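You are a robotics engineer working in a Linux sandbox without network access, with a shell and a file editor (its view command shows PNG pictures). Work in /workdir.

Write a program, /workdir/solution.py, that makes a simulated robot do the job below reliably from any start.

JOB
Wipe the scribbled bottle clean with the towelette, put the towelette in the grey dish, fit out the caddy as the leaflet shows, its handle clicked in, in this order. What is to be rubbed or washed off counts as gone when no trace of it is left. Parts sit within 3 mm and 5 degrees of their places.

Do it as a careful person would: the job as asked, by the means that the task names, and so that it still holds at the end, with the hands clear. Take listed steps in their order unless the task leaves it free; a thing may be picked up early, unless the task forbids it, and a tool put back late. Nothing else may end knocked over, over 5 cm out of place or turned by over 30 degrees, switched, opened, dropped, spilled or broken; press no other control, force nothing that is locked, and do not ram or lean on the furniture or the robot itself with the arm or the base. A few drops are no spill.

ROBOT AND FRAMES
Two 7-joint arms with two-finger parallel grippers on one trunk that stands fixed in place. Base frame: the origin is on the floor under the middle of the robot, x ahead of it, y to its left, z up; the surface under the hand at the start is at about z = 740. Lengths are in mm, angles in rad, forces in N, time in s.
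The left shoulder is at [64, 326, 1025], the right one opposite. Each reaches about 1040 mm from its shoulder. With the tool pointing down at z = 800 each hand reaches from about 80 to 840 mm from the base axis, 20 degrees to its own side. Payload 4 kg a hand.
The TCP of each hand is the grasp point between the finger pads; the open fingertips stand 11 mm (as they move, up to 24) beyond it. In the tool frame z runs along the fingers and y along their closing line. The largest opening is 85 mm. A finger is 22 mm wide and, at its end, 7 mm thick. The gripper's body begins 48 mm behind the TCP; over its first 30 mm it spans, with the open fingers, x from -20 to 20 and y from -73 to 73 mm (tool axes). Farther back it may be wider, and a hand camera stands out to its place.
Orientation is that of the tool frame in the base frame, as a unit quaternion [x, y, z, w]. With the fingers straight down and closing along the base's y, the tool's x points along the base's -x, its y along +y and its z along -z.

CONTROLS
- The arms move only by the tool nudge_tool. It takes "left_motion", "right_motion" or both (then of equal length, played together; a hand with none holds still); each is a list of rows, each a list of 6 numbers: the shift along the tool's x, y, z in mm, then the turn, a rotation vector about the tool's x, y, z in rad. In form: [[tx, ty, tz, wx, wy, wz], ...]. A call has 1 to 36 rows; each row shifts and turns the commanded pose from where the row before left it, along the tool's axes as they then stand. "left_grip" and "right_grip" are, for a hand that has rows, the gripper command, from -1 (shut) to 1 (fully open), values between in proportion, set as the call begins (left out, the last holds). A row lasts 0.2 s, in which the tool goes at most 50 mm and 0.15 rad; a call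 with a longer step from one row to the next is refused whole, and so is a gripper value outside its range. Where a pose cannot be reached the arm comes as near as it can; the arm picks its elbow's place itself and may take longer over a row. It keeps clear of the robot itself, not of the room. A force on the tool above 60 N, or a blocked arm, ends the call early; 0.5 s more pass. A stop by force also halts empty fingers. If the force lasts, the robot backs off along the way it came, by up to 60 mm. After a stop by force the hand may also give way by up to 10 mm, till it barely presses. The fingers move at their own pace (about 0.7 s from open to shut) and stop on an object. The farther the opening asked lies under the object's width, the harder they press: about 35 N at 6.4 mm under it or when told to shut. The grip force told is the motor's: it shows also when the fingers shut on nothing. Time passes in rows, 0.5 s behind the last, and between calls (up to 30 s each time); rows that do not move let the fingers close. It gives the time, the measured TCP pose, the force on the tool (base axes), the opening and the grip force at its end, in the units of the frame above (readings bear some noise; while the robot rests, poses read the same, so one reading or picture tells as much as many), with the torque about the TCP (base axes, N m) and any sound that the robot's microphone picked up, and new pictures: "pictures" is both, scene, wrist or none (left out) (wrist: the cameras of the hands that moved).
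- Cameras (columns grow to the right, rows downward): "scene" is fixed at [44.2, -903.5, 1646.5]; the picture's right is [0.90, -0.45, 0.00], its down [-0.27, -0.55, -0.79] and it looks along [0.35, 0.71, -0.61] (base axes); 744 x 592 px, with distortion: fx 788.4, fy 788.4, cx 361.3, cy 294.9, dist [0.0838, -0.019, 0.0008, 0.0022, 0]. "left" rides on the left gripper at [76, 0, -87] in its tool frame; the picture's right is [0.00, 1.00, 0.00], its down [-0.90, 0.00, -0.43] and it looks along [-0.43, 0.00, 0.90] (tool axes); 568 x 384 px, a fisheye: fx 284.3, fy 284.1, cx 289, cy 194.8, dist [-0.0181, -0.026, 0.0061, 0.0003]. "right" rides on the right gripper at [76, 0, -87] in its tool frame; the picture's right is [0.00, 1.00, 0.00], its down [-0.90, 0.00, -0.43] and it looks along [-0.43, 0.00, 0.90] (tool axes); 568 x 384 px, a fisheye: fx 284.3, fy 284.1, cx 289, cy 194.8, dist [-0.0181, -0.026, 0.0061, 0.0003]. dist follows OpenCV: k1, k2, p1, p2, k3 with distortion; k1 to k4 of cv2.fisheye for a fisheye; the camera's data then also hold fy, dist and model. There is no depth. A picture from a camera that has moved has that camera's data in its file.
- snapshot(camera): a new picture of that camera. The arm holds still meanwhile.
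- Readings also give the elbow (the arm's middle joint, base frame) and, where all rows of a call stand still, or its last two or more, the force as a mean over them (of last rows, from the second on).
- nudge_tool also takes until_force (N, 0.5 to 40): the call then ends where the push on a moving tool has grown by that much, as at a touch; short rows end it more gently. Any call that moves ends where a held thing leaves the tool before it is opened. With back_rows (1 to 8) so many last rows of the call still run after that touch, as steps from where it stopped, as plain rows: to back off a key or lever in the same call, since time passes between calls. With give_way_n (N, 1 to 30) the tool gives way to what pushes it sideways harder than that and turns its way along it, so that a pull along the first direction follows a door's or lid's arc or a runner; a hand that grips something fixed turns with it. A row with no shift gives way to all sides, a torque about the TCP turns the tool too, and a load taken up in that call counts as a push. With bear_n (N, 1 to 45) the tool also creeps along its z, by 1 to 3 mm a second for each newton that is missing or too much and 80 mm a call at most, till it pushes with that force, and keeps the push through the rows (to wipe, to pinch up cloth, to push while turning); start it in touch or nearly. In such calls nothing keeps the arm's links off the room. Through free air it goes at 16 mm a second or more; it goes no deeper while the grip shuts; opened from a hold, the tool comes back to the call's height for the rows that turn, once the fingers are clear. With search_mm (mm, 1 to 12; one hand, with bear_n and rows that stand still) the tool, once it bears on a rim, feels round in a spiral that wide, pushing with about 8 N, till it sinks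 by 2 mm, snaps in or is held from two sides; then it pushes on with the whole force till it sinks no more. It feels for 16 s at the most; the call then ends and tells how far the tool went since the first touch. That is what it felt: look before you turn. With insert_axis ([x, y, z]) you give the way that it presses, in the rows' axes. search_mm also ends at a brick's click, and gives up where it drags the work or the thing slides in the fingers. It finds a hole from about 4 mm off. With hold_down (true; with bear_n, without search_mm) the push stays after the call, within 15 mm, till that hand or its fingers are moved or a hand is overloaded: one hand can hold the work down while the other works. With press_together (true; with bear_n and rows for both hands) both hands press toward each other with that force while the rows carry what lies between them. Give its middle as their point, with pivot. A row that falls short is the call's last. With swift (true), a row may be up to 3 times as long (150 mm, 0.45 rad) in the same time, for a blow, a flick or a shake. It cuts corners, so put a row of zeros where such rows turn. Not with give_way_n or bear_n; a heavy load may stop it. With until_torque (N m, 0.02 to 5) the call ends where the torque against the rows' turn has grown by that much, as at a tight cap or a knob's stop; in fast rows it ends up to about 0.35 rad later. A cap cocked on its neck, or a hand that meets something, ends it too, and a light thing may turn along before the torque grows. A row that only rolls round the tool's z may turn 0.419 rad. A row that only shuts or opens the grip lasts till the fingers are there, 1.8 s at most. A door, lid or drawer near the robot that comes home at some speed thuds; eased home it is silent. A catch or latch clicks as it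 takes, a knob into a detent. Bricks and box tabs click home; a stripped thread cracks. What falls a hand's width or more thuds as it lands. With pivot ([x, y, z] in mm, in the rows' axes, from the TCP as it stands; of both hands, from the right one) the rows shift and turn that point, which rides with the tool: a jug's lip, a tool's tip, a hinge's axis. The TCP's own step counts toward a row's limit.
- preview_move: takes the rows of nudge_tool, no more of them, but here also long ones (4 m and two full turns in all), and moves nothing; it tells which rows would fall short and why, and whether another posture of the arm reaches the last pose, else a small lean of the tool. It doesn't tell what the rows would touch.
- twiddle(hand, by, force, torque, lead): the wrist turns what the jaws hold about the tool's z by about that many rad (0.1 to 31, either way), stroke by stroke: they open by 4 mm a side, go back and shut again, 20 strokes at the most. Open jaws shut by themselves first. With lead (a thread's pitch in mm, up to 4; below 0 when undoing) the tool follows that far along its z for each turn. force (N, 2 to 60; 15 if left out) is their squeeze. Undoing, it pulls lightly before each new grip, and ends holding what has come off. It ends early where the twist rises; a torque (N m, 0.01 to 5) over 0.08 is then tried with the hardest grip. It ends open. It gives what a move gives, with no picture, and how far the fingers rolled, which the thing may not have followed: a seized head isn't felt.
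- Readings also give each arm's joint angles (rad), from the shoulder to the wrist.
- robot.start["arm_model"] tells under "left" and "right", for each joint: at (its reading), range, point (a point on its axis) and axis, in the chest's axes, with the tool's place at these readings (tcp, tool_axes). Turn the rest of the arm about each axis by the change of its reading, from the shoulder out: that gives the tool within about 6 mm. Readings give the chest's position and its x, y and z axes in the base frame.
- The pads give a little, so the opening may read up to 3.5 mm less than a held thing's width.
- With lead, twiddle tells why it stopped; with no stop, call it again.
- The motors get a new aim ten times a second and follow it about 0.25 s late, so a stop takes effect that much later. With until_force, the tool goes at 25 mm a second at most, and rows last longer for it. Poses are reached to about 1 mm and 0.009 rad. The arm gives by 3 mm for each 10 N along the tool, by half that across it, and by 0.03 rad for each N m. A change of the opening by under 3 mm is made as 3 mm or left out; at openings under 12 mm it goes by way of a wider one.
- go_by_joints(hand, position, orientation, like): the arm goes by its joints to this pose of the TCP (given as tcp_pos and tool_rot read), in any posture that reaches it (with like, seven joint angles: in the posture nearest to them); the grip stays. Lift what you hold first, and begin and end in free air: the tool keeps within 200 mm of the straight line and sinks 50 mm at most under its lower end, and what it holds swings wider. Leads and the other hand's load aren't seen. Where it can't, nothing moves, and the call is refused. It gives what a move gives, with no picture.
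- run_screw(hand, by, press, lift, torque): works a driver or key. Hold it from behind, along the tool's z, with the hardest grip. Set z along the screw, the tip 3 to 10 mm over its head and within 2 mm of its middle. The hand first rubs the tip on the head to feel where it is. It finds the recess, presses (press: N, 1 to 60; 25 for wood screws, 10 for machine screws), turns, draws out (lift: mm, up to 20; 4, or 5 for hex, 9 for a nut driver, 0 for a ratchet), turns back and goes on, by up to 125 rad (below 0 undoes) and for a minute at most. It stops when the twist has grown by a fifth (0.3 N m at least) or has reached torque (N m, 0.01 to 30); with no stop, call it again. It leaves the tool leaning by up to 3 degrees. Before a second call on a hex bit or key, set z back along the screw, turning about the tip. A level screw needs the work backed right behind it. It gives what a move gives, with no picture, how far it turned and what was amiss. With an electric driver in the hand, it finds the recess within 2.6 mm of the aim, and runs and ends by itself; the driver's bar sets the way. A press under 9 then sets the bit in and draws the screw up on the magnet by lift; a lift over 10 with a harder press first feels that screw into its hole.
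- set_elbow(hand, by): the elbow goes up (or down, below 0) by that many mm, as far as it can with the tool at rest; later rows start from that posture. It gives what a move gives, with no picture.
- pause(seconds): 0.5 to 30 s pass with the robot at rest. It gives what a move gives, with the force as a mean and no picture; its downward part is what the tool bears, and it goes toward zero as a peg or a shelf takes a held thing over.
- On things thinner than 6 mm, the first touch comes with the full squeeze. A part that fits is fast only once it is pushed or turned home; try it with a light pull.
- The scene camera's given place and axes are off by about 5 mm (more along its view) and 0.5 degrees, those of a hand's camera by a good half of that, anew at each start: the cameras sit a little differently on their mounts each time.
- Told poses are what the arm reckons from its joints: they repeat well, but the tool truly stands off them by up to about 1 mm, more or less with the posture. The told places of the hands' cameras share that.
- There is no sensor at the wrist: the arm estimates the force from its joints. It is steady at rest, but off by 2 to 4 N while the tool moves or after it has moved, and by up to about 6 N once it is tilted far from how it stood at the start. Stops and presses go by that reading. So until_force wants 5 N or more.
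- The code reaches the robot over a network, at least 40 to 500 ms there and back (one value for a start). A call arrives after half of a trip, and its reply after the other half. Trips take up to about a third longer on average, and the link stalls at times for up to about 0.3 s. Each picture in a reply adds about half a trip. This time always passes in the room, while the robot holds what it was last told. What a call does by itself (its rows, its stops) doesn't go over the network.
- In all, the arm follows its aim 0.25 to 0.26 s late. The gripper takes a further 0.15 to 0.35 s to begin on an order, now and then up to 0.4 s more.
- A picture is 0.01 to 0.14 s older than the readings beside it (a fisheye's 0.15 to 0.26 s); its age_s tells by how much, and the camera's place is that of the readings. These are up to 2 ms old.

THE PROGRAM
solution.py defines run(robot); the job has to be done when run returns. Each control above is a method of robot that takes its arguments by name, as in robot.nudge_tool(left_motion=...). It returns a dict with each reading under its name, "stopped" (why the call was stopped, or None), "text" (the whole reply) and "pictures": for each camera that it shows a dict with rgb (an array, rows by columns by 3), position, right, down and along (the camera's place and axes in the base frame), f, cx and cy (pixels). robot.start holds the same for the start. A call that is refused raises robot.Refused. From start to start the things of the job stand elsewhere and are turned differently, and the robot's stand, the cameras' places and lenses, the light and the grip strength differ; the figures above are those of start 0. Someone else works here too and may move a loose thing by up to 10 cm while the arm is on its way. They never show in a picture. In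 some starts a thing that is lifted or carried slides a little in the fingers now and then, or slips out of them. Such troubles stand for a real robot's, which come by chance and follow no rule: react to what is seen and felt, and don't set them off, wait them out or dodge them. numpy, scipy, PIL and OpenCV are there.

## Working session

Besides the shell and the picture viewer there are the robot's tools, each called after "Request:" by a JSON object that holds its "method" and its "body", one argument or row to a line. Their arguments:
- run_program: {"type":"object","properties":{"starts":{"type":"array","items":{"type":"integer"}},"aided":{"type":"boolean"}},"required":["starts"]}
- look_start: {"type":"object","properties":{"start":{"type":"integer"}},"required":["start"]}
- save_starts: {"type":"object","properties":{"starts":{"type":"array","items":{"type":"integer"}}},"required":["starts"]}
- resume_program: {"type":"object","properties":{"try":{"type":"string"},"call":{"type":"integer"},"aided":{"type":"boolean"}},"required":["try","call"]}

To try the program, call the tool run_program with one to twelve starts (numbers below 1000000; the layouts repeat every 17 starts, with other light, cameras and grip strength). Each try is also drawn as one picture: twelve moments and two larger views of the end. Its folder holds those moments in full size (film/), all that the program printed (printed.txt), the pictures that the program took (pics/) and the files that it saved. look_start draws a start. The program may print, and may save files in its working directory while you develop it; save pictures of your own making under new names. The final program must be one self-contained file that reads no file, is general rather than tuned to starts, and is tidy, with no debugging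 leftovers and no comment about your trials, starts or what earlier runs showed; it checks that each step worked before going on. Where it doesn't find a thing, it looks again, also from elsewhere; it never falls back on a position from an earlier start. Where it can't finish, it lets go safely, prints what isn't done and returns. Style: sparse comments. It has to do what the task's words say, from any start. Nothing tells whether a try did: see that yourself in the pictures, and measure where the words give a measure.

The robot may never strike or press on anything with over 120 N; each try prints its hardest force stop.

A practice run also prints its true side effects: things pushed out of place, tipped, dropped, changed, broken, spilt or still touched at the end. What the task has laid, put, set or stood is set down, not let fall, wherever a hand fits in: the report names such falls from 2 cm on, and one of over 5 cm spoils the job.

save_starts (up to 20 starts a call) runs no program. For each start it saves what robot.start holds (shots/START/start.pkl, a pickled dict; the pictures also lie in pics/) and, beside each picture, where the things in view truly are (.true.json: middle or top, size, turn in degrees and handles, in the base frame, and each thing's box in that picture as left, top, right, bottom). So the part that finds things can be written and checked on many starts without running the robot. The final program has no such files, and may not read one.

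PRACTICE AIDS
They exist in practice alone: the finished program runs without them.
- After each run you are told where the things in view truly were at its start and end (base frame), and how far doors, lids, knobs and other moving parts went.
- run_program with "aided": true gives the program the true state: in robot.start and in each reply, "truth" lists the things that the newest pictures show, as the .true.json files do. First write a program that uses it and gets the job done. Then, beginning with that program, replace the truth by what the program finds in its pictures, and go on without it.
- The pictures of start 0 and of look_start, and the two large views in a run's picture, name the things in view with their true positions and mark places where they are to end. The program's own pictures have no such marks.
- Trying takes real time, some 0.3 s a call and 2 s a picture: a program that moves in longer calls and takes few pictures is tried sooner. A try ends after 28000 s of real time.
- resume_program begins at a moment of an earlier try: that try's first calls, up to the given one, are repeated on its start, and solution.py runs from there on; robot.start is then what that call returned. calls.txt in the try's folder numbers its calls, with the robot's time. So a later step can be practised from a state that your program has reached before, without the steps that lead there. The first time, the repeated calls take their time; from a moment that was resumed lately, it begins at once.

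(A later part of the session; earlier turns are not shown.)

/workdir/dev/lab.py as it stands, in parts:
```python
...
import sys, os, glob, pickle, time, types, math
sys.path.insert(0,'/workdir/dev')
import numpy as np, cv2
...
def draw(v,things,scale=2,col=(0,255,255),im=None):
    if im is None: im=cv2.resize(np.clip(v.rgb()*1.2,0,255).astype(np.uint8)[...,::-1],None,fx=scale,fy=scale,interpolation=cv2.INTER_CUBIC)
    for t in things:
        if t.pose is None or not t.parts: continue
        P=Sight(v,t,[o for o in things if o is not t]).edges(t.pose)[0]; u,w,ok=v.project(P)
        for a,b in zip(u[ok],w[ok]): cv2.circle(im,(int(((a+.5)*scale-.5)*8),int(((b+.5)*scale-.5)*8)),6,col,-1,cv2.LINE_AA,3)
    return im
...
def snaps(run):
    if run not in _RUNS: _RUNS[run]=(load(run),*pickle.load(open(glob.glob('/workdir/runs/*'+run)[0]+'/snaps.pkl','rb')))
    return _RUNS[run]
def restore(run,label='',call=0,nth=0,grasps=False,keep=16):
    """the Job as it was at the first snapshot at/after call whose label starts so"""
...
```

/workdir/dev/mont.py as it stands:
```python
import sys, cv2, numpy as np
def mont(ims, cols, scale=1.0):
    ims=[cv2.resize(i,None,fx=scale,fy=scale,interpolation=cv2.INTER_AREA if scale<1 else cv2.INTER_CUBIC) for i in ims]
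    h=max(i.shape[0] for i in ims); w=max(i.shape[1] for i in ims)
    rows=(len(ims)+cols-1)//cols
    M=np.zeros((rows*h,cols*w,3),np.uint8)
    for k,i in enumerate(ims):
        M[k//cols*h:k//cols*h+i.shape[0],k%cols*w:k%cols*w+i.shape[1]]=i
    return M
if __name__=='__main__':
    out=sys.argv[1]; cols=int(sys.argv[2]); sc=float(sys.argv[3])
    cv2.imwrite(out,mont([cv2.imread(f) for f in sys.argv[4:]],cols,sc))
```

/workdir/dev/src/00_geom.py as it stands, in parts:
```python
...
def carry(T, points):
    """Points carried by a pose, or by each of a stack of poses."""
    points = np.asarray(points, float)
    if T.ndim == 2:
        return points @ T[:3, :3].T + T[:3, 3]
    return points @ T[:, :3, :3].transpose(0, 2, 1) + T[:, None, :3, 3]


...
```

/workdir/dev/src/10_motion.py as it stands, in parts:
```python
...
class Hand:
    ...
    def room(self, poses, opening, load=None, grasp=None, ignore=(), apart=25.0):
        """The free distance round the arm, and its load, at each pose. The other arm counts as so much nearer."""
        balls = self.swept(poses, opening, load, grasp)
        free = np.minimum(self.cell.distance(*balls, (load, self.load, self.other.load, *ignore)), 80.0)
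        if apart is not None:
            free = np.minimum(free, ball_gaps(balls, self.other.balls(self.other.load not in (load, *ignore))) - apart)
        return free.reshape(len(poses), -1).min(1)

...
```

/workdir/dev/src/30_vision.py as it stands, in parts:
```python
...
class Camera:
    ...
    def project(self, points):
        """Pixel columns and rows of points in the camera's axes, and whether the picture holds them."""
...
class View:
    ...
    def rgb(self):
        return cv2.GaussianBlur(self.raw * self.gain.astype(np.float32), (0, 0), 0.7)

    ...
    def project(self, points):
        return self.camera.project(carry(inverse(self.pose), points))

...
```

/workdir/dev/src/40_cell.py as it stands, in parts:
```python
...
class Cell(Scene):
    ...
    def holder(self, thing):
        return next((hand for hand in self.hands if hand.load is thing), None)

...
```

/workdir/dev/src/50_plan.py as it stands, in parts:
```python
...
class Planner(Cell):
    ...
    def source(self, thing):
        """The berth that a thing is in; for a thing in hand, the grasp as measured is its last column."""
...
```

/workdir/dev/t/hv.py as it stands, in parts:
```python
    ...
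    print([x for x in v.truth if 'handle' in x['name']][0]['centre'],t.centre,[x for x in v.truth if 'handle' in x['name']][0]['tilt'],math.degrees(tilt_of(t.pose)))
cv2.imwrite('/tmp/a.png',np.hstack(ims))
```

```bash
cd /workdir; for s in 0 1; do echo "-- $s"; sed -n '17,$p' runs/015_start$s/out.txt | cut -c1-170; done; for s in 2 3; do echo "-- $s"; grep -E "marked|Trying|in_dish|Not done|job" runs/015_start$s/out.txt | cut -c1-170; done
```

```text
-- 0
    talc [359.   4. 797.] y86 t0 ERR [-0.6 -0.7  0. ] 75.6 t0
[20] find_scribble 
 [22] track conditioner bottle -> [676 154 806] y-114 t0 ERR [0.1 -0.4 -0 ] 0.2 t0
 [22] marked -> (429.75 275.75)
= -> [676 154 806] y-114 t0 ERR [0.1 -0.4 -0 ] 0.2 t0
[22] plan conditioner bottle -> (rest left <seat c0.0 w32> [460 -100 740] None)
[22] take left conditioner bottle <seat c0.0 w32>
 [24] track conditioner bottle -> [676 154 806] y-113 t0 ERR [0.2 -0.5 -0.1] 0.5 t0
 [26] close_on left <seat c0.0 w32> -> 30.7 33.9 [3 0 2.7]
[28] set_down left
Trying again: the left hand was stopped: stopped in row 6 (left hand): the held thing left the tool; the commanded pose is now the measured one
[30] recover 
 [30] doubt conditioner bottle ->
[30] locate conditioner bottle
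 [34] hunt conditioner bottle -> [662 151 756] True
= -> [648 215 756] y12 t90 ERR [-1.1 1.1 -0 ] 0.1 t90
Trying again: there is no way to stand the conditioner bottle up
[34] recover 
Trying again: there is no way to stand the conditioner bottle up
[34] recover 
Trying again: there is no way to stand the conditioner bottle up
[34] recover 
Trying again: there is no way to stand the conditioner bottle up
[34] recover 
Trying again: there is no way to stand the conditioner bottle up
[34] recover 
Trying again: there is no way to stand the conditioner bottle up
[34] recover 
Trying again: there is no way to stand the conditioner bottle up
[34] recover 
Trying again: there is no way to stand the conditioner bottle up
[34] recover 
Trying again: there is no way to stand the conditioner bottle up
Not done: wiping the bottle; putting the bottle down; putting the towelette in the dish; fitting out the caddy (it did not work after many tries).
[34] let_go 
 [34] recover 
-- 1
    talc [ 568. -288.  797.] y147 t0 ERR [ 0.4 -0.3  0.1] -56.3 t0
[20] find_scribble 
 [22] track conditioner bottle -> [683 -265 806] y99 t0 ERR [0 0.9 0.1] 0.1 t0
 [22] marked -> None
 [22] marked -> (463.75 288.25)
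= -> [683 -265 806] y-81 t0 ERR [0 0.9 0.1] 0.1 t0
[22] plan conditioner bottle -> (rest right <seat c0.0 w32> [480 -180 740] None)
[22] take right conditioner bottle <seat c0.0 w32>
 [24] track conditioner bottle -> [683 -265 806] y-81 t0 ERR [0.4 1.2 0.2] 0.4 t0
 [26] close_on right <seat c0.0 w32> -> 30.8 36.1 [-1 1 0.8]
[28] set_down right
Trying again: the right hand was stopped: stopped in row 4 (right hand): the held thing left the tool; the commanded pose is now the measured one
[29] recover 
 [29] doubt conditioner bottle ->
[30] locate conditioner bottle
 [34] hunt conditioner bottle -> [684 -267 740] True
= -> [684 -267 806] y-82 t0 ERR [0.6 -0.5 -0 ] -2.9 t0
[34] find_scribble 
 [36] track conditioner bottle -> [684 -266 806] y-80 t0 ERR [0.8 0.1 -0 ] -1.4 t0
 [36] marked -> (425.75 315.50)
= -> [684 -266 806] y-80 t0 ERR [0.8 0.1 -0 ] -1.4 t0
[36] plan conditioner bottle -> (rest right <seat c0.0 w32> [700 -380 740] None)
[36] take right conditioner bottle <seat c0.0 w32>
 [39] track conditioner bottle -> [683 -266 806] y-81 t0 ERR [0.4 0.2 0 ] -1.5 t0
 [41] close_on right <seat c0.0 w32> -> 30.8 35.4 [-1.8 0.8 1.7]
[43] set_down right
 [45] check_grasp right -> [700 -380 850] y-135 t0 ERR [0.1 0.4 0.1] -1.8 t0 slid [0 0 0] [0 0 0]
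 [46] lower right -> 0.40
 [50] track conditioner bottle -> [700 -378 806] y-132 t0 ERR [0.4 1.6 -0 ] 0.6 t0
[50] plan conditioner bottle -> (goal right <wipe c0.5 w54> [454 58 754] None)
[50] take_towelette 
[59] plan conditioner bottle -> (goal right <wipe c0.5 w54> [454 58 754] None)
[59] take right conditioner bottle <wipe c0.5 w54>
 [61] track conditioner bottle -> [700 -379 806] y-134 t0 ERR [0.5 1.1 0.2] -1.2 t0
 [63] close_on right <wipe c0.5 w54> -> 52.4 35.1 [-0.4 0.5 0.8]
[69] check_grasp right -> [460 1 808] y-174 t60 ERR [-0.2 0.2 1.1] -0.9 t60 slid [0 0 0] [0 0 0]
[70] lower right -> -1.68
[71] rub 
  [72] side_view right
 [72] check_grasp right -> [460 2 780] y-174 t60 ERR [-0.9 -0.4 -4 ] -0.9 t62 slid [-3.2 0 3.1] [0 -0 -0]
 [72] marked -> (420.00 289.50)
  [81] side_view right
 [81] check_grasp right -> [461 1 779] y-174 t63 ERR [0.8 0.2 -4.2] -0.9 t63 slid [-4.9 0.7 3.4] [0 2.8 -0 ]
 [81] marked -> (38.00 24.25)
 [90] check_grasp right -> [461 1 778] y-174 t63 ERR [0.7 -0.4 -4.6] -0.9 t64 slid [-4.9 0.7 3.4] [0 2.8 -0 ]
 [90] marked -> (0.00 0.00)
 [99] check_grasp right -> [461 -0 778] y-174 t63 ERR [0.3 -0.2 -4.3] -0.9 t65 slid [-4.9 0.7 3.4] [0 2.8 -0 ]
 [99] marked -> (0.00 0.00)
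[99] set_down right
  [102] side_view right
 [102] check_grasp right -> [460 1 850] y135 t2 ERR [-1.5 -2.2 -1.6] -2.4 t2 slid [-5.3 0.8 3.1] [0 5.2 -0 ]
 [103] lower right -> -0.91
 [107] track conditioner bottle -> [461 1 806] y138 t0 ERR [-0.1 -1.2 0 ] 0.7 t0
[109] track dish -> [464 240 751] y-90 t0 ERR [0.5 0.3 -0.1] -0.0 t0
[111] drop_towelette 
 [117] track dish -> [463 240 751] y-90 t0 ERR [-0.2 0.1 0 ] 0.1 t0
[115] towelette_in_dish -> True
The job is done.
[117] let_go 
 [117] recover 
-- 2
 [22] marked -> (408.75 305.75)
 [41] marked -> (377.00 323.00)
 [50] marked -> (37.50 0.00)
 [59] marked -> (20.25 0.00)
 [68] marked -> (17.25 0.00)
 [77] marked -> (16.75 0.00)
 [86] marked -> (15.00 0.00)
 [95] marked -> (0.00 0.00)
 [104] marked -> (0.00 0.00)
Trying again: the conditioner bottle hangs awry in the fingers
[123] towelette_in_dish -> True
The job is done.
-- 3
 [22] marked -> None
 [22] marked -> (0.00 118.50)
 [56] marked -> (0.00 120.00)
Trying again: the scribble is not on this side
 [67] marked -> None
 [67] marked -> (441.00 295.50)
 [78] marked -> (412.00 308.50)
 [87] marked -> (0.00 0.00)
 [96] marked -> (0.00 0.00)
[113] towelette_in_dish -> True
The job is done.
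```

View /workdir/runs/015_start1/film.png

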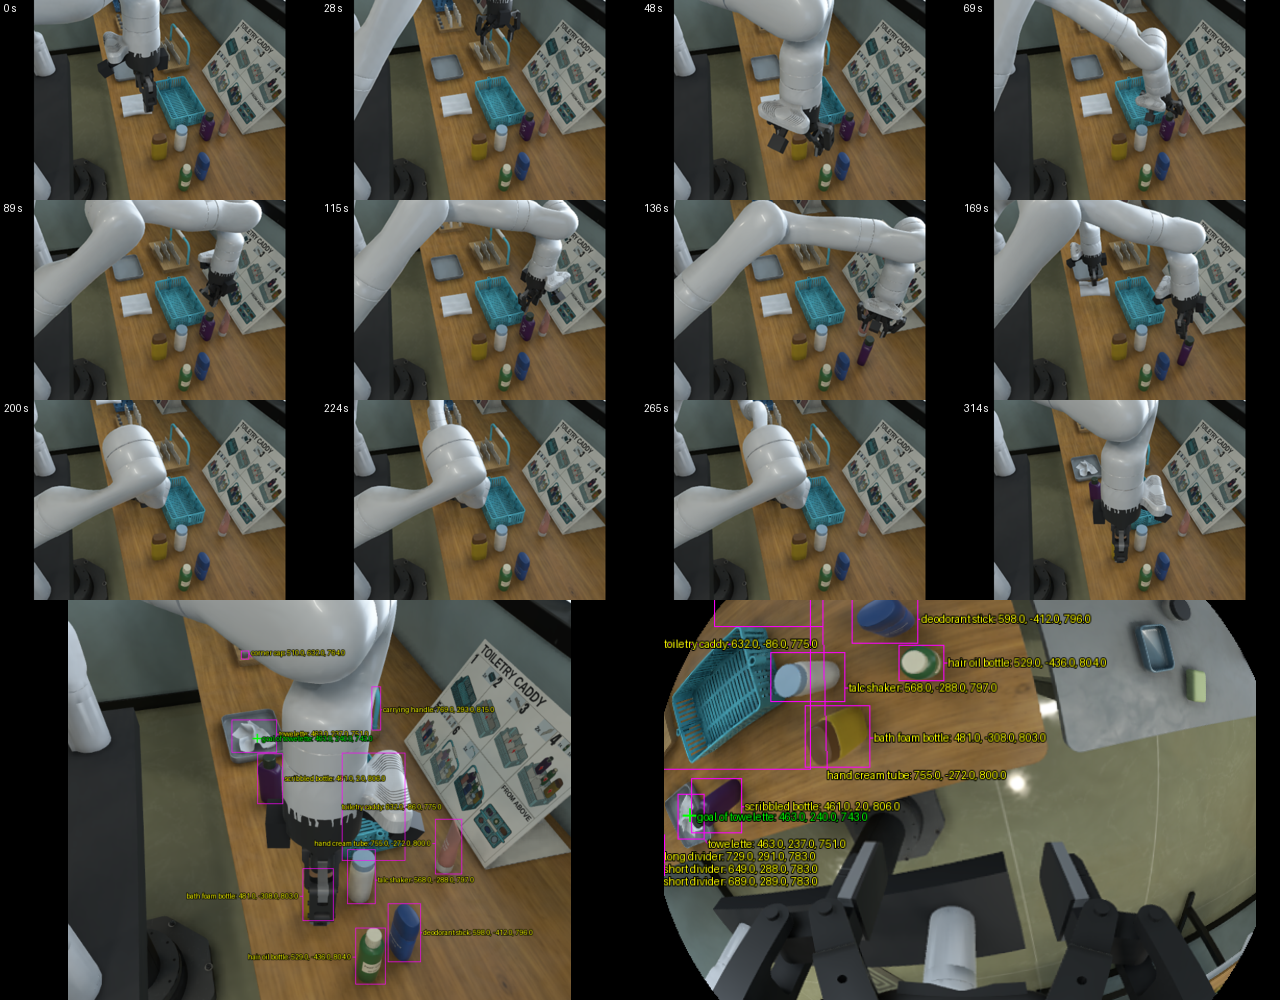

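```bash
cd /workdir/dev; cat > t/faces.py <<'E'
import sys; sys.path.insert(0,"/workdir/dev")
from lab import *
rows=[]
for run in sys.argv[1:]:
    log,sn,shots=snaps(run); ims=[]
    for n in sorted({s[0] for s in sn if s[1].startswith('marked')}):
        J=restore(run,'marked',n,keep=2); t=J.scribbled; h=J.holder(t)
        v=[v for v in J.views if not h or v.side==h.side][-1]
        u,w,_=v.project(carry(t.pose,(0,0,55))); s=2
        im=cv2.resize(np.clip(v.rgb()*1.5,0,255).astype(np.uint8)[...,::-1],None,fx=s,fy=s,interpolation=cv2.INTER_CUBIC)
        im=cv2.getRectSubPix(im,(230,380),(float(u*s),float(w*s))); cv2.putText(im,str(n),(3,15),0,.5,(0,255,255))
        ims.append(im)
    ims=(ims+[np.zeros_like(ims[0])]*8)[:8]; rows.append(np.hstack(ims))
cv2.imwrite('/tmp/a.png',np.vstack(rows))
E
python3 t/faces.py 015_start1 015_start2 015_start3
```

```text
(no output)
```

View /tmp/a.png

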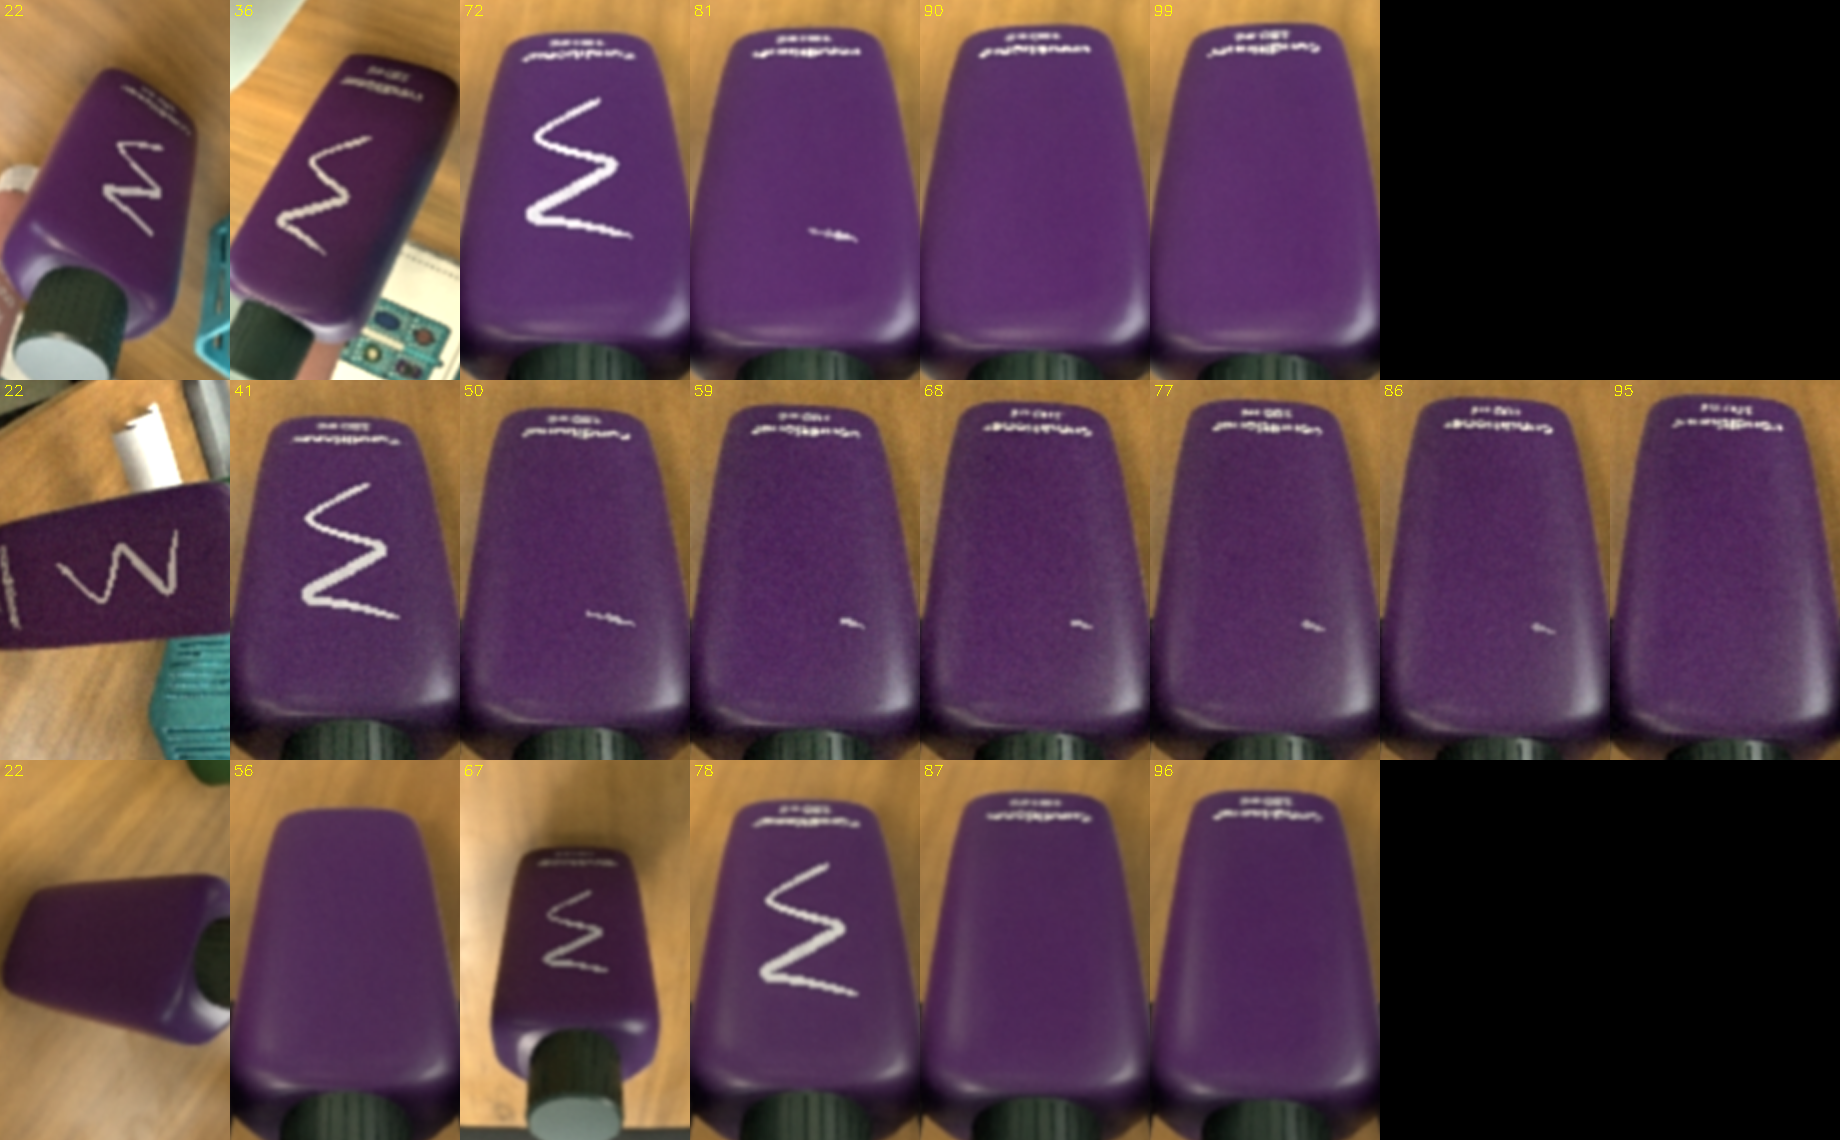

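```bash
cd /workdir/dev; cat > /tmp/b.py <<'E'
import sys; sys.path.insert(0,"/workdir/dev")
from lab import *
J=restore('015_start0','recover',34,grasps=True,keep=3); t=J.scribbled
print([x for x in J.views[-1].truth if 'scrib' in x['name']])
cv2.imwrite('/tmp/a.png',np.hstack([draw(v,J.things,1.6) for v in J.views[-2:]]))
S=J.source(t); print(np.isfinite(S.cost).sum(1),S.lift)
R=[]
for i in (0,1):
    for j in np.where(np.isfinite(S.cost[i]))[0]:
        g=S.grasps[j]; R.append((S.room(J.hands[i],g),i,g.role,round(g.width),carry(g.pose,(0,0,0)).round(),S.tools[j][:3,2].round(1)))
for r in sorted(R,key=lambda r:-r[0])[:8]: print(r)
E
python3 /tmp/b.py; grep -A14 "hangs awry" ../runs/015_start2/out.txt | cut -c1-150; grep check_grasp ../runs/015_start2/out.txt | cut -c1-150
```

```text
[{'name': 'scribbled bottle', 'centre': [649.0, 214.0, 756.0], 'size': [54.0, 32.0, 132.0], 'yaw': 12.0, 'tilt': 90, 'foot_top_z': [739.0, 773.0]}]
[114  14] 14.0
(np.float64(-7.898088794438415), 0, 'carry', 54, array([-0., -9., 92.]), array([ 0., -0., -1.]))
(np.float64(-7.898088794438415), 0, 'carry', 54, array([-0., -9., 92.]), array([ 0., -0., -1.]))
(np.float64(-8.081146402958687), 0, 'carry', 54, array([ -0., -11.,  95.]), array([ 0.1, -0.3, -1. ]))
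(np.float64(-8.081146402958687), 0, 'carry', 54, array([ -0., -11.,  95.]), array([ 0.1, -0.3, -1. ]))
(np.float64(-8.735854665909237), 0, 'carry', 54, array([ -0., -11.,  58.]), array([-0.1,  0.6, -0.8]))
(np.float64(-8.735854665909237), 0, 'carry', 54, array([ -0., -11.,  58.]), array([-0.1,  0.6, -0.8]))
(np.float64(-8.735854665909237), 1, 'carry', 54, array([ -0., -11.,  58.]), array([-0.1,  0.6, -0.8]))
(np.float64(-8.735854665909237), 1, 'carry', 54, array([ -0., -11.,  58.]), array([-0.1,  0.6, -0.8]))
 [108] check_grasp right RAISED the conditioner bottle hangs awry in the fingers
Trying again: the conditioner bottle hangs awry in the fingers
[108] recover 
 [108] unload right
  [110] doubt conditioner bottle ->
[112] locate conditioner bottle
 [116] hunt conditioner bottle -> [534 -245 740] True
= -> [534 -245 806] y-1 t0 ERR [0.5 0.3 0.1] -0.6 t0
[118] track dish -> [513 390 751] y-90 t0 ERR [-0 0 -0.1] -0.1 t0
[119] drop_towelette 
 [125] track dish -> [513 390 751] y-90 t0 ERR [-0.1 0.3 -0 ] 0.0 t0
[123] towelette_in_dish -> True
The job is done.
[125] let_go 
 [125] recover 
[38] check_grasp right -> [503 -275 807] y178 t60 ERR [0.1 -0.1 1.1] 0.7 t60 slid [0 0 0] [0 0 0]
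 [41] check_grasp right -> [504 -275 781] y178 t63 ERR [0.6 -0.4 -2.4] -0.2 t62 slid [-3.5 0.1 2.6] [0 2.8 -0 ]
 [50] check_grasp right -> [504 -276 779] y177 t63 ERR [0.6 -0.7 -2.6] 0.5 t65 slid [-3.5 0.1 2.6] [0 2.8 -0 ]
 [59] check_grasp right -> [504 -277 778] y177 t62 ERR [0.9 -0.6 -2.7] 0.4 t66 slid [-3.5 0.1 2.6] [0 2.8 -0 ]
 [68] check_grasp right -> [504 -278 776] y178 t65 ERR [-0.2 -0.5 -4.7] 0.5 t67 slid [-6.1 0 4 ] [0.1 5.7 -0.1]
 [77] check_grasp right -> [504 -278 776] y178 t65 ERR [0.2 -0.2 -4.4] 0.5 t67 slid [-6.1 0 4 ] [0.1 5.7 -0.1]
 [86] check_grasp right -> [504 -279 775] y178 t65 ERR [0.3 -0.2 -4 ] 0.5 t68 slid [-6.1 0 4 ] [0.1 5.7 -0.1]
 [95] check_grasp right -> [505 -280 774] y178 t68 ERR [-0.3 -0.4 -4.3] 0.6 t69 slid [-7.8 0.1 4.5] [0.2 8 -0.1]
 [104] check_grasp right -> [505 -281 773] y177 t67 ERR [0 -0.4 -5.4] 0.5 t70 slid [-7.8 0.1 4.5] [0.2 8 -0.1]
 [108] check_grasp right RAISED the conditioner bottle hangs awry in the fingers
```

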